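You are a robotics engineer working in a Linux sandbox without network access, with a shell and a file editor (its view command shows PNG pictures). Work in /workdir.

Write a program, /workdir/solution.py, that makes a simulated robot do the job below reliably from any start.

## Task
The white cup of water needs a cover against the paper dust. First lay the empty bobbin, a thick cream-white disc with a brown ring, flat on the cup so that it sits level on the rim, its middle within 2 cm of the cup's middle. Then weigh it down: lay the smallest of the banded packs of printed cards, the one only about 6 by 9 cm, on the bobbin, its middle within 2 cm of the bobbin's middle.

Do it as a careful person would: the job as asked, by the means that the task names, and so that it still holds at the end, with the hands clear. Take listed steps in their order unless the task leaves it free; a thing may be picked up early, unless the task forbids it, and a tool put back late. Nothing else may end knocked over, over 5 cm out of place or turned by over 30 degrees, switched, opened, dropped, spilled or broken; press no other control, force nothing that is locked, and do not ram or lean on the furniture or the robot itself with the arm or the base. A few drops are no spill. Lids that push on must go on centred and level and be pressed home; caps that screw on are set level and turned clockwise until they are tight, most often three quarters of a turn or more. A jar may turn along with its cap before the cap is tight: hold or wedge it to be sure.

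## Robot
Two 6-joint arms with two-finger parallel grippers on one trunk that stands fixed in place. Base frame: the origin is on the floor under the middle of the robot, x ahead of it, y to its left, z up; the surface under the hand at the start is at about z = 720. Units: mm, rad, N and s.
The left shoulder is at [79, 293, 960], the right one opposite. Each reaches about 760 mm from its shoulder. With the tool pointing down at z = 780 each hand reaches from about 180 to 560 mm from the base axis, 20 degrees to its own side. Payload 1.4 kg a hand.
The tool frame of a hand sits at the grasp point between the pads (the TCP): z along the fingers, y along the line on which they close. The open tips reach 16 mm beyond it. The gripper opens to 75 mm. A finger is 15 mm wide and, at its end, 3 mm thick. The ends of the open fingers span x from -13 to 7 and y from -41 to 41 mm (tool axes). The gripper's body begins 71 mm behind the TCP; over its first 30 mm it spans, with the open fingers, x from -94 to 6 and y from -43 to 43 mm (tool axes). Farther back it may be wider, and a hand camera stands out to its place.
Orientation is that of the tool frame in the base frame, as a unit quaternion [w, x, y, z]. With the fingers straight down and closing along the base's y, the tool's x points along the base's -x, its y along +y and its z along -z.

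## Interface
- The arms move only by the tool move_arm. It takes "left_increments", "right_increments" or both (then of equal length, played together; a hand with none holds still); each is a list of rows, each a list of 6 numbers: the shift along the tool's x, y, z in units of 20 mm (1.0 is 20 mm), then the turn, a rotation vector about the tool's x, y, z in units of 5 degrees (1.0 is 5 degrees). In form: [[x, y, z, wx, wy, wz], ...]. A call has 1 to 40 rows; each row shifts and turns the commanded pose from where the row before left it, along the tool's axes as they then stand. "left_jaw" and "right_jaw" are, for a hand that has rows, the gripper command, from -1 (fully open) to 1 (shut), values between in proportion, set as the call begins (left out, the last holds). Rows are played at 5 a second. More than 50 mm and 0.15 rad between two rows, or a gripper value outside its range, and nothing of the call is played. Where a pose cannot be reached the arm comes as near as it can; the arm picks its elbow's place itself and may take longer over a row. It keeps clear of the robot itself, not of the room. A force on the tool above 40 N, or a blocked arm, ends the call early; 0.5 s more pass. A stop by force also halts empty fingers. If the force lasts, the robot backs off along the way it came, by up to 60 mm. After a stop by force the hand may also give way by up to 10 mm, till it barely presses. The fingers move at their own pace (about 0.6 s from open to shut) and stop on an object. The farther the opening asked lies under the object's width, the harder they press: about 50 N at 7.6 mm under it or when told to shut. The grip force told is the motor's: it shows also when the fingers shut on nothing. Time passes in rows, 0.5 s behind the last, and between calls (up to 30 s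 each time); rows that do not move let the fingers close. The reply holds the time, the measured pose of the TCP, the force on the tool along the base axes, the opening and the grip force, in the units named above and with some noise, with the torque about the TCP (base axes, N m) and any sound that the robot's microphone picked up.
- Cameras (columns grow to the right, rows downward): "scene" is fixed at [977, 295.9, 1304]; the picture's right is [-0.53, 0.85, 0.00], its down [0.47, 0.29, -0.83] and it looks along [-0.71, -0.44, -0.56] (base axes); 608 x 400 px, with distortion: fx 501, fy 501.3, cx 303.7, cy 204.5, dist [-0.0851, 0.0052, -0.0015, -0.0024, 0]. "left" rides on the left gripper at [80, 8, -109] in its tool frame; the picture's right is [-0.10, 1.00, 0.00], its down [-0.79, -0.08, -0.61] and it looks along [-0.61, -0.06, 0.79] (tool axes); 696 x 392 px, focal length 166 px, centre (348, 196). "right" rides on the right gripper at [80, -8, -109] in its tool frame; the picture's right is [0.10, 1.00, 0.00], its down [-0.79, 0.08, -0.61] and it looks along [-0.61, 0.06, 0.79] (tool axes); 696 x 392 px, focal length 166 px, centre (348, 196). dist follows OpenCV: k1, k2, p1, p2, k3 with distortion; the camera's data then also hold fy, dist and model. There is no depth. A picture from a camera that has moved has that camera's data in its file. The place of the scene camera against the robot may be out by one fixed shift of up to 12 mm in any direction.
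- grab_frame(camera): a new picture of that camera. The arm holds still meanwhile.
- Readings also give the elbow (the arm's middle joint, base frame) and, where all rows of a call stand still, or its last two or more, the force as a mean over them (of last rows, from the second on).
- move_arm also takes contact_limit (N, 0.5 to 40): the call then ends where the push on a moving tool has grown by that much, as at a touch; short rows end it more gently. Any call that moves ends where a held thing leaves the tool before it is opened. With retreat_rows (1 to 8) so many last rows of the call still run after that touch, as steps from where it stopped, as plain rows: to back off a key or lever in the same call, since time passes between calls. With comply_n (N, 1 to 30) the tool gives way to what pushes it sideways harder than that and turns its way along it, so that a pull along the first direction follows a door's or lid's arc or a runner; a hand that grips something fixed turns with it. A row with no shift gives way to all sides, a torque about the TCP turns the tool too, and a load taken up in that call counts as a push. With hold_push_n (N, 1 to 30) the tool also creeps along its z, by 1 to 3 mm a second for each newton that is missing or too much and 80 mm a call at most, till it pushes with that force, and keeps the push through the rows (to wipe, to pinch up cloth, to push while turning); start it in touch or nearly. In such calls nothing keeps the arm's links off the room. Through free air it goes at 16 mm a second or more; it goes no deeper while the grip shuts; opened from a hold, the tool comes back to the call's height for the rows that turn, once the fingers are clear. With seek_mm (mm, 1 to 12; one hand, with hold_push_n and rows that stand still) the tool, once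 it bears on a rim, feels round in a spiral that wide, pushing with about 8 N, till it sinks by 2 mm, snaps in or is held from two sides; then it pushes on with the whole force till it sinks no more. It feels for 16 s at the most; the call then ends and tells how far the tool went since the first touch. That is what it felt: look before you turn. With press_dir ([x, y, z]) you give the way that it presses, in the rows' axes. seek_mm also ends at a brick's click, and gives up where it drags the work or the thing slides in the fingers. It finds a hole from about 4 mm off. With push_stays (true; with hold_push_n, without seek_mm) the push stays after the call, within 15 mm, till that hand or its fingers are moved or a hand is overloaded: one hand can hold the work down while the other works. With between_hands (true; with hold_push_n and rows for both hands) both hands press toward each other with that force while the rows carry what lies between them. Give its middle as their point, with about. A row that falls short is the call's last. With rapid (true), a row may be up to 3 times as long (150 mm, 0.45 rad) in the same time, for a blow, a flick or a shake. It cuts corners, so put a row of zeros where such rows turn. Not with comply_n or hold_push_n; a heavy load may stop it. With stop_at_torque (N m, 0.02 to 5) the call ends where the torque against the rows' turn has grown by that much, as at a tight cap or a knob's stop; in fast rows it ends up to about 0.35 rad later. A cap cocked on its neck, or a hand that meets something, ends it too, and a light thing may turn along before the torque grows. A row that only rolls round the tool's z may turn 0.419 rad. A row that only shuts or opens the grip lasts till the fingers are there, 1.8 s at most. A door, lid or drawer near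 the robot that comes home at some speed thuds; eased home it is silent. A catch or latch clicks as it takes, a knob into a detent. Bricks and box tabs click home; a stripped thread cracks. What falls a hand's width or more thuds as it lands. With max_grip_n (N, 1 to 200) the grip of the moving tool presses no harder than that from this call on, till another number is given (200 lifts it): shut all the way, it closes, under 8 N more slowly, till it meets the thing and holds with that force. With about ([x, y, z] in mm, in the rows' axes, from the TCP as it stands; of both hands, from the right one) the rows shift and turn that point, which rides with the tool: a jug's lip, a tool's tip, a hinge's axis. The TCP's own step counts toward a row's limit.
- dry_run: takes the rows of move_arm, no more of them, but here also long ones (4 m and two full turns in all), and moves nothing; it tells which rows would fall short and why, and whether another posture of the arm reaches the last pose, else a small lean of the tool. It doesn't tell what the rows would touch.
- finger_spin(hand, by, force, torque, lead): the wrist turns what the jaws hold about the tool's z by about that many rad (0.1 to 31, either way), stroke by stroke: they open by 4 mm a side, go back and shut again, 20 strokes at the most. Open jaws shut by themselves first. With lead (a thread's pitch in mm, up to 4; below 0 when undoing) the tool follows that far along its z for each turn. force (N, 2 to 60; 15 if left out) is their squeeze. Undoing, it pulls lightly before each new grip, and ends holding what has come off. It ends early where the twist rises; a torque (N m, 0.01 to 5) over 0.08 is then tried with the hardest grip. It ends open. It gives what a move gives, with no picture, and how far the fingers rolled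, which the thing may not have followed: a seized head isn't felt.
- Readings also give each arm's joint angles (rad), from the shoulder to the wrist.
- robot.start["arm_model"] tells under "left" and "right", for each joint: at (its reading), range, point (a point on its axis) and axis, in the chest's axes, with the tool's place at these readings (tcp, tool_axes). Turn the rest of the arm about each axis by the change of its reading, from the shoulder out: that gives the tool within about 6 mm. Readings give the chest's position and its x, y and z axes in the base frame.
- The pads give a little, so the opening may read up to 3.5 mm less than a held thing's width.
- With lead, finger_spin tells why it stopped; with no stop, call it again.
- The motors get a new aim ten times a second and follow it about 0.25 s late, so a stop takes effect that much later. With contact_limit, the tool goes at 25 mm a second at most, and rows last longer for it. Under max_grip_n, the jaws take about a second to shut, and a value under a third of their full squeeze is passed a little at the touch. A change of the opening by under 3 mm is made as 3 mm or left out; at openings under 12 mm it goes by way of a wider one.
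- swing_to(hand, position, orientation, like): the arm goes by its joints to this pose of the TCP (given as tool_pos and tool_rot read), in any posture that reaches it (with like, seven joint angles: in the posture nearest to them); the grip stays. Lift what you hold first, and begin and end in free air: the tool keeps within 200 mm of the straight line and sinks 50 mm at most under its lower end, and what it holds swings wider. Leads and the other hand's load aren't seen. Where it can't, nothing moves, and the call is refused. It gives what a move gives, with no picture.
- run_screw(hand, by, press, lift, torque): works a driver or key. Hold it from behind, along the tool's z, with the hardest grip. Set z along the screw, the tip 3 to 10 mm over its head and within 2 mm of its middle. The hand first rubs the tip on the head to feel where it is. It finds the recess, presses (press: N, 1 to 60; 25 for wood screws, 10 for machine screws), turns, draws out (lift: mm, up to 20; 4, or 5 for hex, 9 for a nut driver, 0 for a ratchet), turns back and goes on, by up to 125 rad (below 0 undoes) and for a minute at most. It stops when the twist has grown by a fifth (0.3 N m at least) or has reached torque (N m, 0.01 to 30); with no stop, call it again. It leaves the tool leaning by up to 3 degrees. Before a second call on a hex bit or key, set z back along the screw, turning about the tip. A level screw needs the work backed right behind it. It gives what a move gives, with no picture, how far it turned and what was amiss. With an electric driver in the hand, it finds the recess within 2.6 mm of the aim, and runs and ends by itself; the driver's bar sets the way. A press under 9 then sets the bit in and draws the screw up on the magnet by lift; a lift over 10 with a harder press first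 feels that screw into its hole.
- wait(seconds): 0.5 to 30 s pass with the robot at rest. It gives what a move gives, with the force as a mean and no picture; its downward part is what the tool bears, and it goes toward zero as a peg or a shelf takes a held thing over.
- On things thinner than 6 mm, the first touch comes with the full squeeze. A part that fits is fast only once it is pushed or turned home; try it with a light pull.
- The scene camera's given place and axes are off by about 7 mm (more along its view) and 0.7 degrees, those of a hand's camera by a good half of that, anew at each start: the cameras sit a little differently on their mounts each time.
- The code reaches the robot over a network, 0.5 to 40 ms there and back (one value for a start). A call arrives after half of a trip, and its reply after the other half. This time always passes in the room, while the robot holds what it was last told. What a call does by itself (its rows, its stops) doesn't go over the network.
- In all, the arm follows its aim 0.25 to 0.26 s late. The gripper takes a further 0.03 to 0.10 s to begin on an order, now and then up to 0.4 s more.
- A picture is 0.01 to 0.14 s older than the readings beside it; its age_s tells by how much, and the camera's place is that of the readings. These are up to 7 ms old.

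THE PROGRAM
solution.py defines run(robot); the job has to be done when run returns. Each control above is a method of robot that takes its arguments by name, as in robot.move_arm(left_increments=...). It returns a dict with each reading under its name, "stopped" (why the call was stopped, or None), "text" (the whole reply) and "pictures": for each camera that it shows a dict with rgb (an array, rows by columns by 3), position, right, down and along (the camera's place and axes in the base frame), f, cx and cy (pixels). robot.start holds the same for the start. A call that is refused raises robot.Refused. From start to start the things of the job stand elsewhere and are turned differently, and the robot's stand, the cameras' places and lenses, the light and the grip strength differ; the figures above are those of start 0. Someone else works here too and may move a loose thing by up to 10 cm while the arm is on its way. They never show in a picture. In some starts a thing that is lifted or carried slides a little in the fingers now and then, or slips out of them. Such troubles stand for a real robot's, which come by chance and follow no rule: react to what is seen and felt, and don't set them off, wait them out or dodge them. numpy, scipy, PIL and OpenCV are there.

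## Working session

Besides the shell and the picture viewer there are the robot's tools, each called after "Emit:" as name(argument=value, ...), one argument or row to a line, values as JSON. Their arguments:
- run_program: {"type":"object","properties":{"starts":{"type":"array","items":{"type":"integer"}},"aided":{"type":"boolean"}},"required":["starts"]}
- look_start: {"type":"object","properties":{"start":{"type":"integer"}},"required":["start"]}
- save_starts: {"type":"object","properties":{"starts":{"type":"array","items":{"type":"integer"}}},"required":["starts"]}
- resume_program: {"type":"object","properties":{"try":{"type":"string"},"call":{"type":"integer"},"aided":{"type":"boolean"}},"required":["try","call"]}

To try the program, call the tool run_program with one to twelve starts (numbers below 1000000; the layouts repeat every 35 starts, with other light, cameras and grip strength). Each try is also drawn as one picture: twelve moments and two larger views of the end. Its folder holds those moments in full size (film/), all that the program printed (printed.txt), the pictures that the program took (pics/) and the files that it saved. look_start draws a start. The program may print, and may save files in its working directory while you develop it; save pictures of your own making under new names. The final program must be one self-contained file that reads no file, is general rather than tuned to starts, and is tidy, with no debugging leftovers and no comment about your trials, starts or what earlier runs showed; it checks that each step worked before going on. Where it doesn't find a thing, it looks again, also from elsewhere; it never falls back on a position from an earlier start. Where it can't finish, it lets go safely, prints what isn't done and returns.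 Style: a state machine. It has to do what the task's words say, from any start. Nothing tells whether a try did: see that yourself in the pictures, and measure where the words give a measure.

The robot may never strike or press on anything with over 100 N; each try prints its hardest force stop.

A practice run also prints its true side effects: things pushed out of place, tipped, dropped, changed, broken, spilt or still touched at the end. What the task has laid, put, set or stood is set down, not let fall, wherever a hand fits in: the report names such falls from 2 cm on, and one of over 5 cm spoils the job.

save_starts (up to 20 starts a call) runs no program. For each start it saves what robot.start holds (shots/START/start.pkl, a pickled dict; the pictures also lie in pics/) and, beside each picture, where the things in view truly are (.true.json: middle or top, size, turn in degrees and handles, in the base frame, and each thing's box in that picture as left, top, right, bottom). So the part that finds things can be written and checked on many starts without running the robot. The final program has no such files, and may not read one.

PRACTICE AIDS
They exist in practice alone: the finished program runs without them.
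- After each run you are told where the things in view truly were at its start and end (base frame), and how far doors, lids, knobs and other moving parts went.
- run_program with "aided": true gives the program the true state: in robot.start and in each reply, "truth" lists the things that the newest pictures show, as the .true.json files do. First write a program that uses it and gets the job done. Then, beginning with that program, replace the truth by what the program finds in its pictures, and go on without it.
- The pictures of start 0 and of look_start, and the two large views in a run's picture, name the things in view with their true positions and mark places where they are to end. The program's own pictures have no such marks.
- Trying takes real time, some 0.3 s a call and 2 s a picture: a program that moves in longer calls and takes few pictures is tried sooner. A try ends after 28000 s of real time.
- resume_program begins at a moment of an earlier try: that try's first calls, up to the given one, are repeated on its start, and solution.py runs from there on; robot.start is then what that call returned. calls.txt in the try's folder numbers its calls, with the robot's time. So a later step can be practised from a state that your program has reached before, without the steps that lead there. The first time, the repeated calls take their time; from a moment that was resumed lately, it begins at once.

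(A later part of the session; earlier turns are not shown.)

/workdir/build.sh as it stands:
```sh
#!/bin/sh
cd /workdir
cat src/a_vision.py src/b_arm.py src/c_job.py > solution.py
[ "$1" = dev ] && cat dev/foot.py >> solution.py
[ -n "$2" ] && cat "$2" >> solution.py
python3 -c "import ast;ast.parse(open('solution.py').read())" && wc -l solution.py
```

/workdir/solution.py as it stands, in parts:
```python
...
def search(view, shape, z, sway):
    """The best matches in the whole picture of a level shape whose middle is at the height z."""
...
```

```bash
cd /workdir; cp -r src src_v18; ./build.sh; python3 - <<'E'
import ast,re,collections
src=open('solution.py').read(); t=ast.parse(src)
names=set()
for n in ast.walk(t):
    if isinstance(n,(ast.FunctionDef,ast.ClassDef)): names.add(n.name)
    if isinstance(n,ast.Name) and isinstance(n.ctx,ast.Store): names.add(n.id)
    if isinstance(n,ast.Attribute) and isinstance(n.ctx,ast.Store): names.add(n.attr)
    if isinstance(n,ast.arg): names.add(n.arg)
print('used once:',[x for x in sorted(names) if len(re.findall(r'\b%s\b'%re.escape(x),src))<2])
print([l for l in src.splitlines() if re.search(r'truth|open\(|pickle|start ?\d|trial',l)])
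E
sed -n '/^# -* the job/,$p' solution.py
```

```text
1250 solution.py
used once: ['__matmul__']
[]
# ---------------------------------------------------------------- the job

PILE = (CUP, BOBBIN, PACK)    # from the bottom up
FOUND, LIKELY = 0.56, 0.4     # match qualities in a search of the whole picture
CENTRED, LEVEL = 15.0, np.radians(6.0)
LEAST_PURCHASE = 10.0         # how far the fingertips must reach below the top of a held thing
EASY_SLACK, MOST_TIP = 12.0, np.radians(5.0)
MOST_SETBACKS = 20
# Where the hands look from (x, y to their own side, z, heading to their own side); at the first they rest.
LOOKOUTS = ((320.0, 450.0, 1000.0, 0.4), (370.0, 170.0, 950.0, -0.4), (500.0, 250.0, 940.0, -0.3))


def below(shape):
    return PILE[PILE.index(shape) - 1]


def piled_height(shape):
    """The height of the shape's middle in the finished pile."""
    return TABLE + sum(2 * lower.half for lower in PILE[:PILE.index(shape)]) + shape.half


def squared(in_hand):
    """A pose in the tool frame, once the shutting fingers have centred the thing and turned it square."""
    up = unit(in_hand.R[:, 2] * [1.0, 0.0, 1.0])
    across = np.array([0.0, np.copysign(1.0, in_hand.R[1, 1]), 0.0])
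    return Pose(in_hand.p * [1.0, 0.0, 1.0], np.c_[np.cross(across, up), across, up])


def lookout(arm, x, y, z, heading):
    side = np.sign(arm.base[1])
    return Pose([x, side * y, z], leaning(side * heading, 0.45))


class Job:
    """The state machine: each state is a method that returns the next one."""

    def __init__(self, robot):
        self.robot = robot
        self.arms = [Arm(robot, "right"), Arm(robot, "left")]
        self.things = {}         # where each shape was last seen
        self.piled = set()       # shapes last seen up on the pile
        self.brought = {}        # where on the pile a hand has brought a shape
        self.laid = set()        # shapes that were laid on the pile and passed the check
        self.resting = set()     # arms that stand at their rest
        self.setbacks = 0
        self.thorough = False    # whether the next survey looks from everywhere
        self.shape = None        # what is being moved
        self.grip = None
        self.in_hand = None      # its pose in the tool frame
        self.origin = None       # where it was taken
        self.spot = None         # where it is to be put down, with the heading; None for the pile

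    def run(self):
        state = self.survey
        while state is not None:
            try:
                state = state()
            except (Setback, self.robot.Refused) as trouble:
                self.note_setback(trouble)
                state = self.recover
            if self.setbacks > MOST_SETBACKS + 2:
                break
            if self.setbacks >= MOST_SETBACKS and state is not None:
                state = self.finish
        missing = [f"the {shape.name} on the {below(shape).name}" for shape in PILE[1:] if shape not in self.laid]
        print("Not done: " + " and ".join(missing) if missing else "Done.")

    def note_setback(self, trouble):
        print(f"Setback: {trouble}.")
        self.setbacks += 1

    # ------------------------------------------------------------ states

    def survey(self):
        """Finds what the next step needs, and decides which thing to move.

        What was laid and checked counts as found on the pile, unless a picture shows it better.
        """
        thorough, self.thorough = self.thorough, False
        matches = {shape: Match(self.brought[shape], FOUND) if shape in self.laid else NO_MATCH
                   for shape in PILE + (STACK,)}
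        for number, (view, sway) in enumerate(self.outlooks()):
            for shape, match in matches.items():
                if thorough or number == 0 or match.quality < FOUND:
                    matches[shape] = best([match] + self.search_levels(view, shape, sway))
            if not thorough and self.take_stock(matches, FOUND):
                break
        else:
            if not self.take_stock(matches, LIKELY):
                raise Setback("not every thing was found")
        self.laid &= self.piled
        if self.laid == {BOBBIN, PACK}:
            return self.finish
        self.shape = PACK if BOBBIN in self.laid or PACK in self.piled else BOBBIN
        return self.plan

    def plan(self):
        """Chooses the arm and the grip. What can't go onto the pile in one go is first put on a free spot."""
        self.spot = None
        if self.shape is BOBBIN or BOBBIN in self.laid:
            self.grip = choose_grip(self.arms, self.load, self.goal, self.others)
            if self.grip is not None:
                return self.approach
        self.grip, self.spot = self.choose_relay()
        return self.approach

    def approach(self):
        """Brings the hand over the thing and finds it with the hand's own camera."""
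        arm = self.arm
        for other in self.arms:
            if other is not arm:
                self.rest(other)
        self.resting.discard(arm)
        arm.travel(self.grip.tool(self.shape, self.load.pose.p, OVERLOOK))
        view = arm.view()
        self.thorough = True
        shift = self.find_again(view, self.shape, 35.0)
        self.thorough = False
        if length(shift) > 45:
            return self.plan
        for thing in self.others:
            thing.pose = thing.pose.moved(shift)
        if self.spot is not None:
            self.spot = self.spot.moved(shift)
        if self.shape is PACK:
            self.look_for_stack(view)
        self.grip = choose_grip([arm], self.load, self.goal, self.others) or self.grip
        return self.reach_in

    def reach_in(self):
        """Brings the fingers around the thing, and looks at it anew at every station on the way."""
        arm, shape, grip, load = self.arm, self.shape, self.grip, self.load
        planned = load.pose.p
        for number, station in enumerate(shape.way_in):
            if shape is PACK:
                grip.heading = along_pack(load.pose, grip.heading)
            tool = grip.tool(shape, load.pose.p, station)
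            if number == 0:
                arm.go(tool)
            else:
                arm.follow(tool, step=15.0 if station[1] > 20 else 8.0)
            seen = arm.track(arm.view(), load, 12.0 if number == 0 else 6.0)
            if not seen or length((load.pose.p - planned) * FLAT) > 25:
                raise Setback(f"the {shape.name} is no longer where it was")
        tool = grip.tool(shape, load.pose.p)
        if length(tool.p - arm.tool.p) > 3.5:
            arm.follow(tool)
        if length(tool.p - arm.tool.p) > 7:
            raise Setback(f"the fingers are not around the {shape.name}")
        return self.grasp

    def grasp(self):
        arm, shape = self.arm, self.shape
        self.in_hand = squared(arm.tool.inverse() @ self.load.pose)
        self.origin = Pose(self.load.pose.p, turn(UP * self.grip.heading))
        if self.spot is not None:
            self.spot = self.spot.at_height(self.origin.p[2] - self.nominal_height(shape) + TABLE + shape.half)
        self.laid.discard(shape)
        arm.set_jaws(True, max_grip_n=shape.squeeze)
        self.check_hold()
        return self.lift

    def lift(self):
        arm = self.arm
        arm.follow(arm.tool.moved(UP * 25), step=13.0)
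        self.check_hold()
        self.look_at_load(arm.view())
        self.check_purchase()
        return self.carry

    def carry(self):
        """Carries the thing to a place beside and above its support, or above its spot on the table."""
        arm = self.arm
        if self.spot is None:
            side = np.sign(arm.bearing(arm.tool.p) - arm.bearing(self.goal)) or 1.0
            standoff = self.laying(STANDOFF, side * ASIDE)
            height = standoff.p[2]
        else:
            standoff = self.laying(STANDOFF)
            height = standoff.p[2] + max(other.top[2] for other in self.others) - (self.goal[2] - self.shape.half)
        height = max(height, arm.command.p[2])
        for tool in (arm.target.at_height(height), standoff.at_height(height), standoff):
            if length(tool.p - arm.target.p) > 12:
                arm.go(tool)
                self.check_hold()
        return self.aim if self.spot is None else self.lay

    def aim(self):
        """Finds the support with the hand's camera and brings the thing just over its middle."""
        arm, support = self.arm, self.support
        view = arm.view()
        self.look_at_load(view)
        self.check_purchase()
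        if length(self.find_again(view, support.shape, 35.0) * FLAT) > 35:
            return self.carry
        self.brought[self.shape] = Pose(self.goal).at_height(piled_height(self.shape))
        if arm.slack(arm.command_for(self.laying())) < -8:
            raise Setback(f"the {support.shape.name} is out of reach with this grip")
        shortfall = self.laying(POISED).p[2] - arm.tool.p[2]
        if shortfall > 4:
            arm.follow(arm.tool.moved(UP * shortfall), step=25.0)
        poised = self.laying(POISED)
        arm.nudge((poised.p - arm.tool.p) * FLAT, poised.R)
        for height, doubt in ((POISED + 10, 15.0), (22.0, 6.0), (10.0, 4.0)):
            while arm.tool.p[2] > self.laying(height + 3).p[2]:
                arm.sink(self.laying(), height)
            self.check_hold()
            view = arm.view()
            self.look_at_load(view)
            if not arm.track(view, support, doubt):
                self.note_setback(f"the {support.shape.name} is no longer where it was")
                arm.follow(arm.tool.moved(UP * 20), step=20.0)
                return self.carry
        return self.lay

    def lay(self):
        """Sets the thing down, lets go and draws the hand back."""
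        arm = self.arm
        lean = length((arm.tool @ self.in_hand).levelling)
        arm.touch_down(self.laying(BOBBIN.radius * np.sin(lean)), doubt=1.5 if self.spot is None else 25.0)
        self.check_hold()
        self.load.pose = (arm.tool @ self.in_hand).levelled()
        self.let_go()
        return self.inspect if self.spot is None else self.survey

    def inspect(self):
        """Checks with the hand's camera that the thing lies level and centred on its support."""
        arm, shape, support = self.arm, self.shape, self.support
        view = arm.view()
        match = match_near(view, shape, self.load.pose, 12.0, 0.04)
        if match.quality < LIKELY:
            self.laid.clear()
            raise Setback(f"the {shape.name} does not lie where it was laid")
        offset = (match.pose.p - support.pose.p) * FLAT
        view.screens.append((shape.hull, match.pose))
        beneath = match_near(view, support.shape, support.pose, 12.0, 0.012)
        if beneath.quality >= LIKELY:
            # What still shows of the support tells where it is from side to side, but not how far away.
            across = unit(np.cross(UP, support.pose.p - view.pose.p))
            offset -= across * (across @ (beneath.pose.p - support.pose.p))
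        if length(offset) > CENTRED or length(match.pose.levelling) > LEVEL:
            raise Setback(f"the {shape.name} lies askew, {length(offset):.0f} mm off the {support.shape.name}'s middle")
        self.laid.add(shape)
        arm.rise()
        return self.survey

    def recover(self):
        """After a setback, a thing still in the hand is put back where it was taken; then all is looked at anew."""
        if self.grip is None:
            return self.survey
        arm = self.arm
        arm.pause(1.5)
        if arm.holding:
            self.spot = self.origin
            if length((self.laying().p - arm.tool.p) * FLAT) < 20:
                return self.lay
            arm.follow(arm.tool.moved(UP * 20), step=10.0)
            return self.carry
        if arm.tool.p[2] < TRAVEL_HEIGHT - 50:
            self.let_go()
        elif arm.shut:
            arm.set_jaws(False)
        arm.rise()
        return self.survey

    def finish(self):
        """Sets down whatever is still in a hand and takes both hands out of the way."""
        for arm in self.arms:
            if arm.holding:
                arm.touch_down(arm.tool.moved(-100 * UP), doubt=100.0)
                self.let_go()
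            self.rest(arm)
        return None

    # ------------------------------------------------------------ the thing being moved

    @property
    def arm(self):
        return self.grip.arm

    @property
    def load(self):
        return self.things[self.shape]

    @property
    def support(self):
        return self.things[below(self.shape)]

    @property
    def others(self):
        return [thing for shape, thing in self.things.items() if shape is not self.shape]

    @property
    def goal(self):
        """Where the middle of the thing is to lie."""
        return self.support.top + UP * self.shape.half if self.spot is None else self.spot.p

    def laying(self, above=0.0, aside=0.0):
        """The tool's pose that holds the thing above its goal, swung aside about the arm's base.

        The thing is held level, or tipped up a little where the arm would otherwise fall short.
        """
        arm = self.arm
        heading = arm.bearing(self.goal) if self.spot is None else heading_of(self.spot.R[:, 0])
        hand = Pose(np.zeros(3), leaning(heading, self.grip.tilt))
        level = hand.moved(np.zeros(3), (hand @ self.in_hand).levelling)
        if self.spot is None or -level.R[2, 2] > np.cos(TILTS[-1]):
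            hand = level
        if self.spot is None:
            slack = arm.slack(arm.command_for(hand.moved(self.goal - hand.apply(self.in_hand.p))))
            tip = np.clip((EASY_SLACK - slack) / 170, 0.0, MOST_TIP)
            hand = hand.moved(np.zeros(3), tip * np.cross(direction(heading), UP))
        outward = self.goal + UP * above - hand.apply(self.in_hand.p) - arm.base
        return Pose(arm.base, turn(UP * aside / length(outward * FLAT))) @ Pose(outward, hand.R)

    def check_hold(self):
        if abs(self.arm.opening - self.shape.width) > 8 and not (self.spot is not None and self.arm.holding):
            raise Setback(f"the {self.shape.name} is not in the fingers")

    def check_purchase(self):
        if self.shape.half - self.in_hand.local(FINGERTIP)[2] < LEAST_PURCHASE:
            raise Setback(f"the {self.shape.name} has slid down in the fingers")

    def look_at_load(self, view):
        """Measures how the thing sits in the fingers, and marks it as a screen in the view."""
        tool = self.arm.tool
        match = match_held(view, self.shape, tool, self.in_hand)
        if match.quality < TRACKED:
            raise Setback(f"the {self.shape.name} is not to be seen in the fingers")
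        self.in_hand = tool.inverse() @ match.pose
        view.screens.append((self.shape.hull, match.pose))

    def let_go(self):
        arm = self.arm
        if arm.shut:
            arm.set_jaws(False)
        back = -unit(arm.tool.R[:, 2] * FLAT)
        arm.play(arm.command.moved(back * 18 + UP * 25))
        arm.play(arm.command.moved(back * 32 + UP * 30))

    # ------------------------------------------------------------ looking

    def rest(self, arm):
        if arm not in self.resting:
            arm.travel(lookout(arm, *LOOKOUTS[0]))
            self.resting.add(arm)

    def scene(self):
        picture = self.robot.grab_frame(camera="scene")["pictures"]["scene"]
        return View(picture, camera_pose(picture))

    def outlooks(self):
        """Views of the table with the doubt about their lean: as the arms stand, then from elsewhere."""
        yield self.scene(), 0.015
        for arm in self.arms:
            self.rest(arm)
        yield self.scene(), 0.015
        for arm in self.arms:
            self.resting.discard(arm)
            for place in LOOKOUTS[1:]:
                arm.travel(lookout(arm, *place))
                yield arm.view(), arm.sway
            self.rest(arm)

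    def nominal_height(self, shape):
        return piled_height(shape) if shape in self.piled else TABLE + shape.half

    def search_levels(self, view, shape, sway):
        """The matches of a shape on the table and, once it has been brought there, on the pile."""
        def at_height(z):
            return [Match(view.slid_to(match.pose, z), match.quality) for match in search(view, shape, z, sway)]

        matches = at_height(TABLE + shape.half)
        if shape in self.brought:
            site = self.brought[shape].p
            matches += [match for match in at_height(site[2]) if length(match.pose.p - site) < 70]
        return matches

    def take_stock(self, matches, least):
        """Notes the good matches, and what must lie beneath them. Tells whether the next step has all it needs."""
        self.things, self.piled = {}, set()
        if matches[STACK].quality >= FOUND:
            self.things[STACK] = Thing(STACK, matches[STACK].pose)
        for shape in reversed(PILE):
            if shape not in self.things and matches[shape].quality >= least:
                self.things[shape] = Thing(shape, matches[shape].pose)
            if shape in self.things and self.things[shape].pose.p[2] > TABLE + shape.half + 1:
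                self.piled.add(shape)
                support = below(shape)
                self.things[support] = Thing(support, Pose(np.r_[self.things[shape].pose.p[:2], piled_height(support)]))
        return BOBBIN in self.things and CUP in self.things and (PACK in self.things or BOBBIN not in self.piled)

    def find_again(self, view, shape, doubt):
        """Finds a thing in the hand's view, else anywhere at its height. Returns how far its place changed."""
        thing = self.things[shape]
        before = thing.pose.p
        if not self.arm.sight(view, thing, doubt):
            match = best([NO_MATCH] + search(view, shape, thing.pose.p[2], self.arm.sway))
            if match.quality < FOUND:
                match = best([NO_MATCH] + search(self.scene(), shape, self.nominal_height(shape), 0.015))
                if match.quality < FOUND or length((match.pose.p - thing.pose.p) * FLAT) < 50:
                    self.laid.discard(shape)
                    raise Setback(f"the {shape.name} is not to be seen from the hand")
            thing.pose = match.pose.levelled()
        return thing.pose.p - before

    def look_for_stack(self, view):
        """Measures with the hand's camera where the stack stands, since it may be close beside the pack."""
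        view.screens.append((self.shape.hull, self.load.pose))
        if STACK in self.things:
            guesses = [self.things[STACK].pose]
        else:
            guesses = [match.pose for match in search(view, STACK, TABLE + STACK.half, self.arm.sway)]
        match = best([NO_MATCH] + [match_near(view, STACK, guess, 30.0, self.arm.sway) for guess in guesses])
        if match.quality >= SEEN:
            self.things[STACK] = Thing(STACK, match.pose)

    def choose_relay(self):
        """A grip and a free spot on the table from which the thing can go on to the pile."""
        view, load, goal = self.scene(), self.load, self.goal
        options = []
        for distance, sector in itertools.product((110.0, 180.0), range(12)):
            middle = np.r_[load.pose.p[:2], TABLE + self.shape.half] + direction(sector * np.pi / 6) * distance
            if not bare(view, middle) or any(length((middle - other.pose.p) * FLAT) < 150 for other in self.others):
                continue
            grip = choose_grip(self.arms, load, middle, self.others)
            if grip is not None:
                spot = Pose(middle, turn(UP * grip.arm.bearing(middle)))
                onward = choose_grip(self.arms, Thing(self.shape, spot), goal, self.others)
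                if onward is not None and clearance(grip.tool(self.shape, middle, heading=heading_of(spot.R[:, 0])),
                                                    self.others) > 15:
                    options.append((grip.cost + onward.cost, grip, spot))
        if not options:
            raise Setback(f"the {self.shape.name} cannot be brought to the {below(self.shape).name}")
        return min(options, key=lambda option: option[0])[1:]


def run(robot):
    Job(robot).run()
```

```bash
cd /workdir && ./build.sh && wc -l solution.py && python -c "import solution; print('ok')" && ls runs | tail -3
```

```text
1250 solution.py
1250 solution.py
ok
018_start125
018_start128
018_start132
```

```bash
cd /workdir && cat src/c_job.py
```

```text
# ---------------------------------------------------------------- the job

PILE = (CUP, BOBBIN, PACK)    # from the bottom up
FOUND, LIKELY = 0.56, 0.4     # match qualities in a search of the whole picture
CENTRED, LEVEL = 15.0, np.radians(6.0)
LEAST_PURCHASE = 10.0         # how far the fingertips must reach below the top of a held thing
EASY_SLACK, MOST_TIP = 12.0, np.radians(5.0)
MOST_SETBACKS = 20
# Where the hands look from (x, y to their own side, z, heading to their own side); at the first they rest.
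LOOKOUTS = ((320.0, 450.0, 1000.0, 0.4), (370.0, 170.0, 950.0, -0.4), (500.0, 250.0, 940.0, -0.3))


def below(shape):
    return PILE[PILE.index(shape) - 1]


def piled_height(shape):
    """The height of the shape's middle in the finished pile."""
    return TABLE + sum(2 * lower.half for lower in PILE[:PILE.index(shape)]) + shape.half


def squared(in_hand):
    """A pose in the tool frame, once the shutting fingers have centred the thing and turned it square."""
    up = unit(in_hand.R[:, 2] * [1.0, 0.0, 1.0])
    across = np.array([0.0, np.copysign(1.0, in_hand.R[1, 1]), 0.0])
    return Pose(in_hand.p * [1.0, 0.0, 1.0], np.c_[np.cross(across, up), across, up])


def lookout(arm, x, y, z, heading):
    side = np.sign(arm.base[1])
    return Pose([x, side * y, z], leaning(side * heading, 0.45))


class Job:
    """The state machine: each state is a method that returns the next one."""

    def __init__(self, robot):
        self.robot = robot
        self.arms = [Arm(robot, "right"), Arm(robot, "left")]
        self.things = {}         # where each shape was last seen
        self.piled = set()       # shapes last seen up on the pile
        self.brought = {}        # where on the pile a hand has brought a shape
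        self.laid = set()        # shapes that were laid on the pile and passed the check
        self.resting = set()     # arms that stand at their rest
        self.setbacks = 0
        self.thorough = False    # whether the next survey looks from everywhere
        self.shape = None        # what is being moved
        self.grip = None
        self.in_hand = None      # its pose in the tool frame
        self.origin = None       # where it was taken
        self.spot = None         # where it is to be put down, with the heading; None for the pile

    def run(self):
        state = self.survey
        while state is not None:
            try:
                state = state()
            except (Setback, self.robot.Refused) as trouble:
                self.note_setback(trouble)
                state = self.recover
            if self.setbacks > MOST_SETBACKS + 2:
                break
            if self.setbacks >= MOST_SETBACKS and state is not None:
                state = self.finish
        missing = [f"the {shape.name} on the {below(shape).name}" for shape in PILE[1:] if shape not in self.laid]
        print("Not done: " + " and ".join(missing) if missing else "Done.")

    def note_setback(self, trouble):
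        print(f"Setback: {trouble}.")
        self.setbacks += 1

    # ------------------------------------------------------------ states

    def survey(self):
        """Finds what the next step needs, and decides which thing to move.

        What was laid and checked counts as found on the pile, unless a picture shows it better.
        """
        thorough, self.thorough = self.thorough, False
        matches = {shape: Match(self.brought[shape], FOUND) if shape in self.laid else NO_MATCH
                   for shape in PILE + (STACK,)}
        for number, (view, sway) in enumerate(self.outlooks()):
            for shape, match in matches.items():
                if thorough or number == 0 or match.quality < FOUND:
                    matches[shape] = best([match] + self.search_levels(view, shape, sway))
            if not thorough and self.take_stock(matches, FOUND):
                break
        else:
            if not self.take_stock(matches, LIKELY):
                raise Setback("not every thing was found")
        self.laid &= self.piled
        if self.laid == {BOBBIN, PACK}:
            return self.finish
        self.shape = PACK if BOBBIN in self.laid or PACK in self.piled else BOBBIN
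        return self.plan

    def plan(self):
        """Chooses the arm and the grip. What can't go onto the pile in one go is first put on a free spot."""
        self.spot = None
        if self.shape is BOBBIN or BOBBIN in self.laid:
            self.grip = choose_grip(self.arms, self.load, self.goal, self.others)
            if self.grip is not None:
                return self.approach
        self.grip, self.spot = self.choose_relay()
        return self.approach

    def approach(self):
        """Brings the hand over the thing and finds it with the hand's own camera."""
        arm = self.arm
        for other in self.arms:
            if other is not arm:
                self.rest(other)
        self.resting.discard(arm)
        arm.travel(self.grip.tool(self.shape, self.load.pose.p, OVERLOOK))
        view = arm.view()
        self.thorough = True
        shift = self.find_again(view, self.shape, 35.0)
        self.thorough = False
        if length(shift) > 45:
            return self.plan
        for thing in self.others:
            thing.pose = thing.pose.moved(shift)
        if self.spot is not None:
            self.spot = self.spot.moved(shift)
        if self.shape is PACK:
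            self.look_for_stack(view)
        self.grip = choose_grip([arm], self.load, self.goal, self.others) or self.grip
        return self.reach_in

    def reach_in(self):
        """Brings the fingers around the thing, and looks at it anew at every station on the way."""
        arm, shape, grip, load = self.arm, self.shape, self.grip, self.load
        planned = load.pose.p
        for number, station in enumerate(shape.way_in):
            if shape is PACK:
                grip.heading = along_pack(load.pose, grip.heading)
            tool = grip.tool(shape, load.pose.p, station)
            if number == 0:
                arm.go(tool)
            else:
                arm.follow(tool, step=15.0 if station[1] > 20 else 8.0)
            seen = arm.track(arm.view(), load, 12.0 if number == 0 else 6.0)
            if not seen or length((load.pose.p - planned) * FLAT) > 25:
                raise Setback(f"the {shape.name} is no longer where it was")
        tool = grip.tool(shape, load.pose.p)
        if length(tool.p - arm.tool.p) > 3.5:
            arm.follow(tool)
        if length(tool.p - arm.tool.p) > 7:
            raise Setback(f"the fingers are not around the {shape.name}")
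        return self.grasp

    def grasp(self):
        arm, shape = self.arm, self.shape
        self.in_hand = squared(arm.tool.inverse() @ self.load.pose)
        self.origin = Pose(self.load.pose.p, turn(UP * self.grip.heading))
        if self.spot is not None:
            self.spot = self.spot.at_height(self.origin.p[2] - self.nominal_height(shape) + TABLE + shape.half)
        self.laid.discard(shape)
        arm.set_jaws(True, max_grip_n=shape.squeeze)
        self.check_hold()
        return self.lift

    def lift(self):
        arm = self.arm
        arm.follow(arm.tool.moved(UP * 25), step=13.0)
        self.check_hold()
        self.look_at_load(arm.view())
        self.check_purchase()
        return self.carry

    def carry(self):
        """Carries the thing to a place beside and above its support, or above its spot on the table."""
        arm = self.arm
        if self.spot is None:
            side = np.sign(arm.bearing(arm.tool.p) - arm.bearing(self.goal)) or 1.0
            standoff = self.laying(STANDOFF, side * ASIDE)
            height = standoff.p[2]
        else:
            standoff = self.laying(STANDOFF)
            height = standoff.p[2] + max(other.top[2] for other in self.others) - (self.goal[2] - self.shape.half)
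        height = max(height, arm.command.p[2])
        for tool in (arm.target.at_height(height), standoff.at_height(height), standoff):
            if length(tool.p - arm.target.p) > 12:
                arm.go(tool)
                self.check_hold()
        return self.aim if self.spot is None else self.lay

    def aim(self):
        """Finds the support with the hand's camera and brings the thing just over its middle."""
        arm, support = self.arm, self.support
        view = arm.view()
        self.look_at_load(view)
        self.check_purchase()
        if length(self.find_again(view, support.shape, 35.0) * FLAT) > 35:
            return self.carry
        self.brought[self.shape] = Pose(self.goal).at_height(piled_height(self.shape))
        if arm.slack(arm.command_for(self.laying())) < -8:
            raise Setback(f"the {support.shape.name} is out of reach with this grip")
        shortfall = self.laying(POISED).p[2] - arm.tool.p[2]
        if shortfall > 4:
            arm.follow(arm.tool.moved(UP * shortfall), step=25.0)
        poised = self.laying(POISED)
        arm.nudge((poised.p - arm.tool.p) * FLAT, poised.R)
        for height, doubt in ((POISED + 10, 15.0), (22.0, 6.0), (10.0, 4.0)):
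            while arm.tool.p[2] > self.laying(height + 3).p[2]:
                arm.sink(self.laying(), height)
            self.check_hold()
            view = arm.view()
            self.look_at_load(view)
            if not arm.track(view, support, doubt):
                self.note_setback(f"the {support.shape.name} is no longer where it was")
                arm.follow(arm.tool.moved(UP * 20), step=20.0)
                return self.carry
        return self.lay

    def lay(self):
        """Sets the thing down, lets go and draws the hand back."""
        arm = self.arm
        lean = length((arm.tool @ self.in_hand).levelling)
        arm.touch_down(self.laying(BOBBIN.radius * np.sin(lean)), doubt=1.5 if self.spot is None else 25.0)
        self.check_hold()
        self.load.pose = (arm.tool @ self.in_hand).levelled()
        self.let_go()
        return self.inspect if self.spot is None else self.survey

    def inspect(self):
        """Checks with the hand's camera that the thing lies level and centred on its support."""
        arm, shape, support = self.arm, self.shape, self.support
        view = arm.view()
        match = match_near(view, shape, self.load.pose, 12.0, 0.04)
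        if match.quality < LIKELY:
            self.laid.clear()
            raise Setback(f"the {shape.name} does not lie where it was laid")
        offset = (match.pose.p - support.pose.p) * FLAT
        view.screens.append((shape.hull, match.pose))
        beneath = match_near(view, support.shape, support.pose, 12.0, 0.012)
        if beneath.quality >= LIKELY:
            # What still shows of the support tells where it is from side to side, but not how far away.
            across = unit(np.cross(UP, support.pose.p - view.pose.p))
            offset -= across * (across @ (beneath.pose.p - support.pose.p))
        if length(offset) > CENTRED or length(match.pose.levelling) > LEVEL:
            raise Setback(f"the {shape.name} lies askew, {length(offset):.0f} mm off the {support.shape.name}'s middle")
        self.laid.add(shape)
        arm.rise()
        return self.survey

    def recover(self):
        """After a setback, a thing still in the hand is put back where it was taken; then all is looked at anew."""
        if self.grip is None:
            return self.survey
        arm = self.arm
        arm.pause(1.5)
        if arm.holding:
            self.spot = self.origin
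            if length((self.laying().p - arm.tool.p) * FLAT) < 20:
                return self.lay
            arm.follow(arm.tool.moved(UP * 20), step=10.0)
            return self.carry
        if arm.tool.p[2] < TRAVEL_HEIGHT - 50:
            self.let_go()
        elif arm.shut:
            arm.set_jaws(False)
        arm.rise()
        return self.survey

    def finish(self):
        """Sets down whatever is still in a hand and takes both hands out of the way."""
        for arm in self.arms:
            if arm.holding:
                arm.touch_down(arm.tool.moved(-100 * UP), doubt=100.0)
                self.let_go()
            self.rest(arm)
        return None

    # ------------------------------------------------------------ the thing being moved

    @property
    def arm(self):
        return self.grip.arm

    @property
    def load(self):
        return self.things[self.shape]

    @property
    def support(self):
        return self.things[below(self.shape)]

    @property
    def others(self):
        return [thing for shape, thing in self.things.items() if shape is not self.shape]

    @property
    def goal(self):
        """Where the middle of the thing is to lie."""
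        return self.support.top + UP * self.shape.half if self.spot is None else self.spot.p

    def laying(self, above=0.0, aside=0.0):
        """The tool's pose that holds the thing above its goal, swung aside about the arm's base.

        The thing is held level, or tipped up a little where the arm would otherwise fall short.
        """
        arm = self.arm
        heading = arm.bearing(self.goal) if self.spot is None else heading_of(self.spot.R[:, 0])
        hand = Pose(np.zeros(3), leaning(heading, self.grip.tilt))
        level = hand.moved(np.zeros(3), (hand @ self.in_hand).levelling)
        if self.spot is None or -level.R[2, 2] > np.cos(TILTS[-1]):
            hand = level
        if self.spot is None:
            slack = arm.slack(arm.command_for(hand.moved(self.goal - hand.apply(self.in_hand.p))))
            tip = np.clip((EASY_SLACK - slack) / 170, 0.0, MOST_TIP)
            hand = hand.moved(np.zeros(3), tip * np.cross(direction(heading), UP))
        outward = self.goal + UP * above - hand.apply(self.in_hand.p) - arm.base
        return Pose(arm.base, turn(UP * aside / length(outward * FLAT))) @ Pose(outward, hand.R)

    def check_hold(self):
        if abs(self.arm.opening - self.shape.width) > 8 and not (self.spot is not None and self.arm.holding):
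            raise Setback(f"the {self.shape.name} is not in the fingers")

    def check_purchase(self):
        if self.shape.half - self.in_hand.local(FINGERTIP)[2] < LEAST_PURCHASE:
            raise Setback(f"the {self.shape.name} has slid down in the fingers")

    def look_at_load(self, view):
        """Measures how the thing sits in the fingers, and marks it as a screen in the view."""
        tool = self.arm.tool
        match = match_held(view, self.shape, tool, self.in_hand)
        if match.quality < TRACKED:
            raise Setback(f"the {self.shape.name} is not to be seen in the fingers")
        self.in_hand = tool.inverse() @ match.pose
        view.screens.append((self.shape.hull, match.pose))

    def let_go(self):
        arm = self.arm
        if arm.shut:
            arm.set_jaws(False)
        back = -unit(arm.tool.R[:, 2] * FLAT)
        arm.play(arm.command.moved(back * 18 + UP * 25))
        arm.play(arm.command.moved(back * 32 + UP * 30))

    # ------------------------------------------------------------ looking

    def rest(self, arm):
        if arm not in self.resting:
            arm.travel(lookout(arm, *LOOKOUTS[0]))
            self.resting.add(arm)

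    def scene(self):
        picture = self.robot.grab_frame(camera="scene")["pictures"]["scene"]
        return View(picture, camera_pose(picture))

    def outlooks(self):
        """Views of the table with the doubt about their lean: as the arms stand, then from elsewhere."""
        yield self.scene(), 0.015
        for arm in self.arms:
            self.rest(arm)
        yield self.scene(), 0.015
        for arm in self.arms:
            self.resting.discard(arm)
            for place in LOOKOUTS[1:]:
                arm.travel(lookout(arm, *place))
                yield arm.view(), arm.sway
            self.rest(arm)

    def nominal_height(self, shape):
        return piled_height(shape) if shape in self.piled else TABLE + shape.half

    def search_levels(self, view, shape, sway):
        """The matches of a shape on the table and, once it has been brought there, on the pile."""
        def at_height(z):
            return [Match(view.slid_to(match.pose, z), match.quality) for match in search(view, shape, z, sway)]

        matches = at_height(TABLE + shape.half)
        if shape in self.brought:
            site = self.brought[shape].p
            matches += [match for match in at_height(site[2]) if length(match.pose.p - site) < 70]
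        return matches

    def take_stock(self, matches, least):
        """Notes the good matches, and what must lie beneath them. Tells whether the next step has all it needs."""
        self.things, self.piled = {}, set()
        if matches[STACK].quality >= FOUND:
            self.things[STACK] = Thing(STACK, matches[STACK].pose)
        for shape in reversed(PILE):
            if shape not in self.things and matches[shape].quality >= least:
                self.things[shape] = Thing(shape, matches[shape].pose)
            if shape in self.things and self.things[shape].pose.p[2] > TABLE + shape.half + 1:
                self.piled.add(shape)
                support = below(shape)
                self.things[support] = Thing(support, Pose(np.r_[self.things[shape].pose.p[:2], piled_height(support)]))
        return BOBBIN in self.things and CUP in self.things and (PACK in self.things or BOBBIN not in self.piled)

    def find_again(self, view, shape, doubt):
        """Finds a thing in the hand's view, else anywhere at its height. Returns how far its place changed."""
        thing = self.things[shape]
        before = thing.pose.p
        if not self.arm.sight(view, thing, doubt):
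            match = best([NO_MATCH] + search(view, shape, thing.pose.p[2], self.arm.sway))
            if match.quality < FOUND:
                match = best([NO_MATCH] + search(self.scene(), shape, self.nominal_height(shape), 0.015))
                if match.quality < FOUND or length((match.pose.p - thing.pose.p) * FLAT) < 50:
                    self.laid.discard(shape)
                    raise Setback(f"the {shape.name} is not to be seen from the hand")
            thing.pose = match.pose.levelled()
        return thing.pose.p - before

    def look_for_stack(self, view):
        """Measures with the hand's camera where the stack stands, since it may be close beside the pack."""
        view.screens.append((self.shape.hull, self.load.pose))
        if STACK in self.things:
            guesses = [self.things[STACK].pose]
        else:
            guesses = [match.pose for match in search(view, STACK, TABLE + STACK.half, self.arm.sway)]
        match = best([NO_MATCH] + [match_near(view, STACK, guess, 30.0, self.arm.sway) for guess in guesses])
        if match.quality >= SEEN:
            self.things[STACK] = Thing(STACK, match.pose)

    def choose_relay(self):
        """A grip and a free spot on the table from which the thing can go on to the pile."""
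        view, load, goal = self.scene(), self.load, self.goal
        options = []
        for distance, sector in itertools.product((110.0, 180.0), range(12)):
            middle = np.r_[load.pose.p[:2], TABLE + self.shape.half] + direction(sector * np.pi / 6) * distance
            if not bare(view, middle) or any(length((middle - other.pose.p) * FLAT) < 150 for other in self.others):
                continue
            grip = choose_grip(self.arms, load, middle, self.others)
            if grip is not None:
                spot = Pose(middle, turn(UP * grip.arm.bearing(middle)))
                onward = choose_grip(self.arms, Thing(self.shape, spot), goal, self.others)
                if onward is not None and clearance(grip.tool(self.shape, middle, heading=heading_of(spot.R[:, 0])),
                                                    self.others) > 15:
                    options.append((grip.cost + onward.cost, grip, spot))
        if not options:
            raise Setback(f"the {self.shape.name} cannot be brought to the {below(self.shape).name}")
        return min(options, key=lambda option: option[0])[1:]


def run(robot):
    Job(robot).run()
```

Emit:
run_program(
  starts=[200,201,202,203,204,205,206,207,208,209,210,211],
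)

```text
start 200: the program ran to its end; ended at 210 s after 98 calls; force stops 0; side effects: none; picture: runs/019_start200/film.png
truly, at the start (base frame, mm): empty bobbin middle [362.0, -249.0, 733.0], turned -151.0 degrees; wetting cup middle [438.0, -98.0, 758.0], turned 92.0 degrees; small banded card pack middle [396.0, 20.0, 735.0], turned -138.0 degrees; banded card pack middle [410.0, 168.0, 825.0], turned -142.0 degrees; banded card pack middle [409.0, 168.0, 795.0], turned -141.0 degrees; banded card pack middle [408.0, 172.0, 765.0], turned -140.0 degrees; banded card pack middle [407.0, 167.0, 735.0], turned -139.0 degrees
truly, at the end (base frame, mm): empty bobbin middle [441.0, -97.0, 808.0], turned -165.0 degrees; wetting cup middle [438.0, -98.0, 758.0], turned 92.0 degrees; small banded card pack middle [441.0, -97.0, 836.0], turned -151.0 degrees; small upright carton middle [530.0, 630.0, 820.0], turned -110.0 degrees; banded card pack middle [410.0, 168.0, 825.0], turned -142.0 degrees; banded card pack middle [409.0, 168.0, 795.0], turned -141.0 degrees; banded card pack middle [408.0, 172.0, 765.0], turned -140.0 degrees; banded card pack middle [407.0, 167.0, 735.0], turned -139.0 degrees; low sample box middle [420.0, 750.0, 740.0], turned -63.0 degrees
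Done.

start 201: the program ran to its end; ended at 272 s after 117 calls; force stops 0; side effects: none; picture: runs/019_start201/film.png
truly, at the start (base frame, mm): empty bobbin middle [456.0, -317.0, 733.0], turned -37.0 degrees; wetting cup middle [606.0, -366.0, 758.0], turned -115.0 degrees; small banded card pack middle [475.0, -123.0, 735.0], turned -138.0 degrees; banded card pack middle [551.0, 36.0, 825.0], turned -142.0 degrees; banded card pack middle [550.0, 36.0, 795.0], turned -141.0 degrees; banded card pack middle [549.0, 40.0, 765.0], turned -140.0 degrees; banded card pack middle [548.0, 35.0, 735.0], turned -139.0 degrees
truly, at the end (base frame, mm): empty bobbin middle [608.0, -367.0, 808.0], turned -45.0 degrees; wetting cup middle [606.0, -366.0, 758.0], turned -115.0 degrees; small banded card pack middle [604.0, -368.0, 836.0], turned 173.0 degrees; small upright carton middle [630.0, 630.0, 820.0], turned -110.0 degrees; low sample box middle [520.0, 750.0, 740.0], turned -63.0 degrees
Setback: the pack is no longer where it was.
Done.

start 202: the program ran to its end; ended at 225 s after 101 calls; force stops 0; side effects: none; picture: runs/019_start202/film.png
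truly, at the start (base frame, mm): empty bobbin middle [440.0, 130.0, 733.0], turned -90.0 degrees; wetting cup middle [610.0, 160.0, 758.0], turned -90.0 degrees; small banded card pack middle [547.0, 300.0, 735.0], turned -138.0 degrees; banded card pack middle [502.0, 458.0, 825.0], turned -142.0 degrees; banded card pack middle [500.0, 458.0, 795.0], turned -141.0 degrees; banded card pack middle [499.0, 462.0, 765.0], turned -140.0 degrees; banded card pack middle [498.0, 457.0, 735.0], turned -139.0 degrees
truly, at the end (base frame, mm): empty bobbin middle [611.0, 160.0, 808.0], turned -79.0 degrees; wetting cup middle [610.0, 160.0, 758.0], turned -90.0 degrees; small banded card pack middle [608.0, 160.0, 836.0], turned 166.0 degrees; banded card pack middle [502.0, 458.0, 825.0], turned -142.0 degrees; banded card pack middle [500.0, 458.0, 795.0], turned -141.0 degrees; banded card pack middle [499.0, 462.0, 765.0], turned -140.0 degrees; banded card pack middle [498.0, 457.0, 735.0], turned -139.0 degrees
Done.

start 203: the program ran to its end; ended at 267 s after 117 calls; force stops 0; side effects: none; picture: runs/019_start203/film.png
truly, at the start (base frame, mm): empty bobbin middle [296.0, -110.0, 733.0], turned -90.0 degrees; wetting cup middle [415.0, -103.0, 758.0], turned -33.0 degrees; small banded card pack middle [364.0, 62.0, 735.0], turned -138.0 degrees; banded card pack middle [357.0, 218.0, 825.0], turned -142.0 degrees; banded card pack middle [356.0, 218.0, 795.0], turned -141.0 degrees; banded card pack middle [355.0, 222.0, 765.0], turned -140.0 degrees; banded card pack middle [354.0, 217.0, 735.0], turned -139.0 degrees
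truly, at the end (base frame, mm): empty bobbin middle [415.0, -104.0, 808.0], turned -115.0 degrees; wetting cup middle [415.0, -103.0, 758.0], turned -33.0 degrees; small banded card pack middle [420.0, -102.0, 836.0], turned -148.0 degrees; banded card pack middle [357.0, 218.0, 825.0], turned -142.0 degrees; banded card pack middle [356.0, 218.0, 795.0], turned -141.0 degrees; banded card pack middle [355.0, 222.0, 765.0], turned -140.0 degrees; banded card pack middle [354.0, 217.0, 735.0], turned -139.0 degrees
Setback: the bobbin is no longer where it was.
Done.

start 204: the program ran to its end; ended at 252 s after 110 calls; force stops 0; side effects: none; picture: runs/019_start204/film.png
truly, at the start (base frame, mm): empty bobbin middle [479.0, -228.0, 733.0], turned -163.0 degrees; wetting cup middle [610.0, -241.0, 758.0], turned -106.0 degrees; small banded card pack middle [542.0, -13.0, 735.0], turned -138.0 degrees; banded card pack middle [551.0, 160.0, 825.0], turned -142.0 degrees; banded card pack middle [550.0, 160.0, 795.0], turned -141.0 degrees; banded card pack middle [549.0, 164.0, 765.0], turned -140.0 degrees; banded card pack middle [548.0, 159.0, 735.0], turned -139.0 degrees
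truly, at the end (base frame, mm): empty bobbin middle [611.0, -243.0, 808.0], turned -162.0 degrees; wetting cup middle [609.0, -242.0, 758.0], turned -104.0 degrees; small banded card pack middle [612.0, -244.0, 836.0], turned -176.0 degrees; banded card pack middle [551.0, 160.0, 825.0], turned -142.0 degrees; banded card pack middle [550.0, 160.0, 795.0], turned -141.0 degrees; small upright carton middle [630.0, 680.0, 820.0], turned -110.0 degrees; banded card pack middle [549.0, 164.0, 765.0], turned -140.0 degrees
Done.

start 205: the program ran to its end; ended at 283 s after 125 calls; force stops 0; side effects: none; picture: runs/019_start205/film.png
truly, at the start (base frame, mm): empty bobbin middle [509.0, -138.0, 733.0], turned -59.0 degrees; wetting cup middle [678.0, -147.0, 758.0], turned 48.0 degrees; small banded card pack middle [649.0, 98.0, 735.0], turned -138.0 degrees; banded card pack middle [604.0, 268.0, 825.0], turned -142.0 degrees; banded card pack middle [603.0, 268.0, 795.0], turned -141.0 degrees; banded card pack middle [602.0, 272.0, 765.0], turned -140.0 degrees; banded card pack middle [601.0, 267.0, 735.0], turned -139.0 degrees
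truly, at the end (base frame, mm): empty bobbin middle [684.0, -147.0, 808.0], turned -75.0 degrees; wetting cup middle [678.0, -147.0, 758.0], turned 48.0 degrees; small banded card pack middle [684.0, -147.0, 836.0], turned -166.0 degrees; banded card pack middle [604.0, 268.0, 825.0], turned -142.0 degrees; banded card pack middle [603.0, 268.0, 795.0], turned -141.0 degrees; banded card pack middle [602.0, 272.0, 765.0], turned -140.0 degrees; banded card pack middle [601.0, 267.0, 735.0], turned -139.0 degrees
Setback: the bobbin is no longer where it was.
Done.

start 206: the program ran to its end; ended at 229 s after 106 calls; force stops 0; side effects: none; picture: runs/019_start206/film.png
truly, at the start (base frame, mm): empty bobbin middle [347.0, -45.0, 733.0], turned -98.0 degrees; wetting cup middle [560.0, 86.0, 758.0], turned -90.0 degrees; small banded card pack middle [448.0, 213.0, 735.0], turned -138.0 degrees; banded card pack middle [452.0, 384.0, 825.0], turned -142.0 degrees; banded card pack middle [450.0, 384.0, 795.0], turned -141.0 degrees; banded card pack middle [449.0, 388.0, 765.0], turned -140.0 degrees; banded card pack middle [448.0, 383.0, 735.0], turned -139.0 degrees
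truly, at the end (base frame, mm): empty bobbin middle [561.0, 84.0, 808.0], turned -67.0 degrees; wetting cup middle [560.0, 86.0, 758.0], turned -89.0 degrees; small banded card pack middle [563.0, 85.0, 836.0], turned 159.0 degrees; banded card pack middle [452.0, 384.0, 825.0], turned -142.0 degrees; banded card pack middle [450.0, 384.0, 795.0], turned -141.0 degrees; banded card pack middle [449.0, 388.0, 765.0], turned -140.0 degrees; banded card pack middle [448.0, 383.0, 735.0], turned -139.0 degrees; small upright carton middle [530.0, 680.0, 820.0], turned -110.0 degrees
Done.

start 207: the program ran to its end; ended at 303 s after 146 calls; force stops 0; side effects: none; picture: runs/019_start207/film.png
truly, at the start (base frame, mm): empty bobbin middle [405.0, -183.0, 733.0], turned 46.0 degrees; wetting cup middle [517.0, -144.0, 758.0], turned -156.0 degrees; small banded card pack middle [502.0, 99.0, 735.0], turned -138.0 degrees; banded card pack middle [450.0, 268.0, 825.0], turned -142.0 degrees; banded card pack middle [449.0, 268.0, 795.0], turned -141.0 degrees; banded card pack middle [448.0, 272.0, 765.0], turned -140.0 degrees; banded card pack middle [447.0, 267.0, 735.0], turned -139.0 degrees
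truly, at the end (base frame, mm): empty bobbin middle [515.0, -146.0, 808.0], turned 46.0 degrees; wetting cup middle [518.0, -144.0, 758.0], turned -156.0 degrees; small banded card pack middle [513.0, -149.0, 836.0], turned -159.0 degrees; banded card pack middle [450.0, 268.0, 825.0], turned -142.0 degrees; banded card pack middle [449.0, 268.0, 795.0], turned -141.0 degrees; banded card pack middle [448.0, 272.0, 765.0], turned -140.0 degrees; banded card pack middle [447.0, 267.0, 735.0], turned -139.0 degrees
Setback: the pack has slid down in the fingers.
Done.

start 208: the program ran to its end; ended at 266 s after 114 calls; force stops 0; side effects: none; picture: runs/019_start208/film.png
truly, at the start (base frame, mm): empty bobbin middle [337.0, -125.0, 733.0], turned -97.0 degrees; wetting cup middle [517.0, -130.0, 758.0], turned -119.0 degrees; small banded card pack middle [413.0, 135.0, 735.0], turned -138.0 degrees; banded card pack middle [451.0, 296.0, 825.0], turned -142.0 degrees; banded card pack middle [450.0, 296.0, 795.0], turned -141.0 degrees; banded card pack middle [449.0, 300.0, 765.0], turned -140.0 degrees; banded card pack middle [448.0, 295.0, 735.0], turned -139.0 degrees
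truly, at the end (base frame, mm): empty bobbin middle [508.0, -135.0, 808.0], turned -108.0 degrees; wetting cup middle [518.0, -130.0, 758.0], turned -119.0 degrees; small banded card pack middle [506.0, -136.0, 836.0], turned -164.0 degrees; banded card pack middle [451.0, 296.0, 825.0], turned -142.0 degrees; banded card pack middle [450.0, 296.0, 795.0], turned -141.0 degrees; banded card pack middle [449.0, 300.0, 765.0], turned -140.0 degrees; banded card pack middle [448.0, 295.0, 735.0], turned -139.0 degrees; small upright carton middle [530.0, 630.0, 820.0], turned -110.0 degrees; low sample box middle [420.0, 750.0, 740.0], turned -63.0 degrees
Setback: the bobbin is no longer where it was.
Done.

start 209: the program ran to its end; ended at 283 s after 117 calls; force stops 0; side effects: none; picture: runs/019_start209/film.png
truly, at the start (base frame, mm): empty bobbin middle [362.0, -88.0, 733.0], turned 22.0 degrees; wetting cup middle [621.0, -65.0, 758.0], turned 91.0 degrees; small banded card pack middle [514.0, -27.0, 735.0], turned -138.0 degrees; banded card pack middle [501.0, 133.0, 825.0], turned -142.0 degrees; banded card pack middle [500.0, 133.0, 795.0], turned -141.0 degrees; banded card pack middle [499.0, 137.0, 765.0], turned -140.0 degrees; banded card pack middle [498.0, 132.0, 735.0], turned -139.0 degrees
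truly, at the end (base frame, mm): empty bobbin middle [627.0, -64.0, 808.0], turned 7.0 degrees; wetting cup middle [621.0, -65.0, 758.0], turned 91.0 degrees; small banded card pack middle [626.0, -65.0, 836.0], turned -157.0 degrees; small upright carton middle [580.0, 680.0, 820.0], turned -110.0 degrees; banded card pack middle [501.0, 133.0, 825.0], turned -142.0 degrees; banded card pack middle [500.0, 133.0, 795.0], turned -141.0 degrees; banded card pack middle [499.0, 137.0, 765.0], turned -140.0 degrees
Setback: the bobbin is no longer where it was.
Done.

start 210: the program ran to its end; ended at 231 s after 103 calls; force stops 0; side effects: none; picture: runs/019_start210/film.png
truly, at the start (base frame, mm): empty bobbin middle [433.0, -117.0, 733.0], turned 75.0 degrees; wetting cup middle [641.0, -90.0, 758.0], turned 116.0 degrees; small banded card pack middle [508.0, 122.0, 735.0], turned -138.0 degrees; banded card pack middle [501.0, 294.0, 825.0], turned -142.0 degrees; banded card pack middle [500.0, 294.0, 795.0], turned -141.0 degrees; banded card pack middle [499.0, 298.0, 765.0], turned -140.0 degrees; banded card pack middle [498.0, 293.0, 735.0], turned -139.0 degrees
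truly, at the end (base frame, mm): empty bobbin middle [641.0, -91.0, 808.0], turned 69.0 degrees; wetting cup middle [641.0, -90.0, 758.0], turned 117.0 degrees; small banded card pack middle [642.0, -91.0, 836.0], turned -162.0 degrees; banded card pack middle [501.0, 294.0, 825.0], turned -142.0 degrees; banded card pack middle [500.0, 294.0, 795.0], turned -141.0 degrees; banded card pack middle [499.0, 298.0, 765.0], turned -140.0 degrees; banded card pack middle [498.0, 293.0, 735.0], turned -139.0 degrees; small upright carton middle [580.0, 630.0, 820.0], turned -110.0 degrees; low sample box middle [470.0, 750.0, 740.0], turned -63.0 degrees
Done.

start 211: the program ran to its end; ended at 227 s after 102 calls; force stops 0; side effects: none; picture: runs/019_start211/film.png
truly, at the start (base frame, mm): empty bobbin middle [412.0, -187.0, 733.0], turned -143.0 degrees; wetting cup middle [607.0, -159.0, 758.0], turned 81.0 degrees; small banded card pack middle [428.0, 20.0, 735.0], turned -138.0 degrees; banded card pack middle [442.0, 168.0, 825.0], turned -142.0 degrees; banded card pack middle [441.0, 168.0, 795.0], turned -141.0 degrees; banded card pack middle [440.0, 172.0, 765.0], turned -140.0 degrees; banded card pack middle [439.0, 167.0, 735.0], turned -139.0 degrees
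truly, at the end (base frame, mm): empty bobbin middle [608.0, -161.0, 808.0], turned -147.0 degrees; wetting cup middle [607.0, -160.0, 758.0], turned 82.0 degrees; small banded card pack middle [609.0, -160.0, 836.0], turned -168.0 degrees; banded card pack middle [442.0, 168.0, 825.0], turned -142.0 degrees; small upright carton middle [580.0, 630.0, 820.0], turned -110.0 degrees; banded card pack middle [441.0, 168.0, 795.0], turned -141.0 degrees; banded card pack middle [440.0, 172.0, 765.0], turned -140.0 degrees; banded card pack middle [439.0, 167.0, 735.0], turned -139.0 degrees; low sample box middle [470.0, 750.0, 740.0], turned -63.0 degrees
Done.
```

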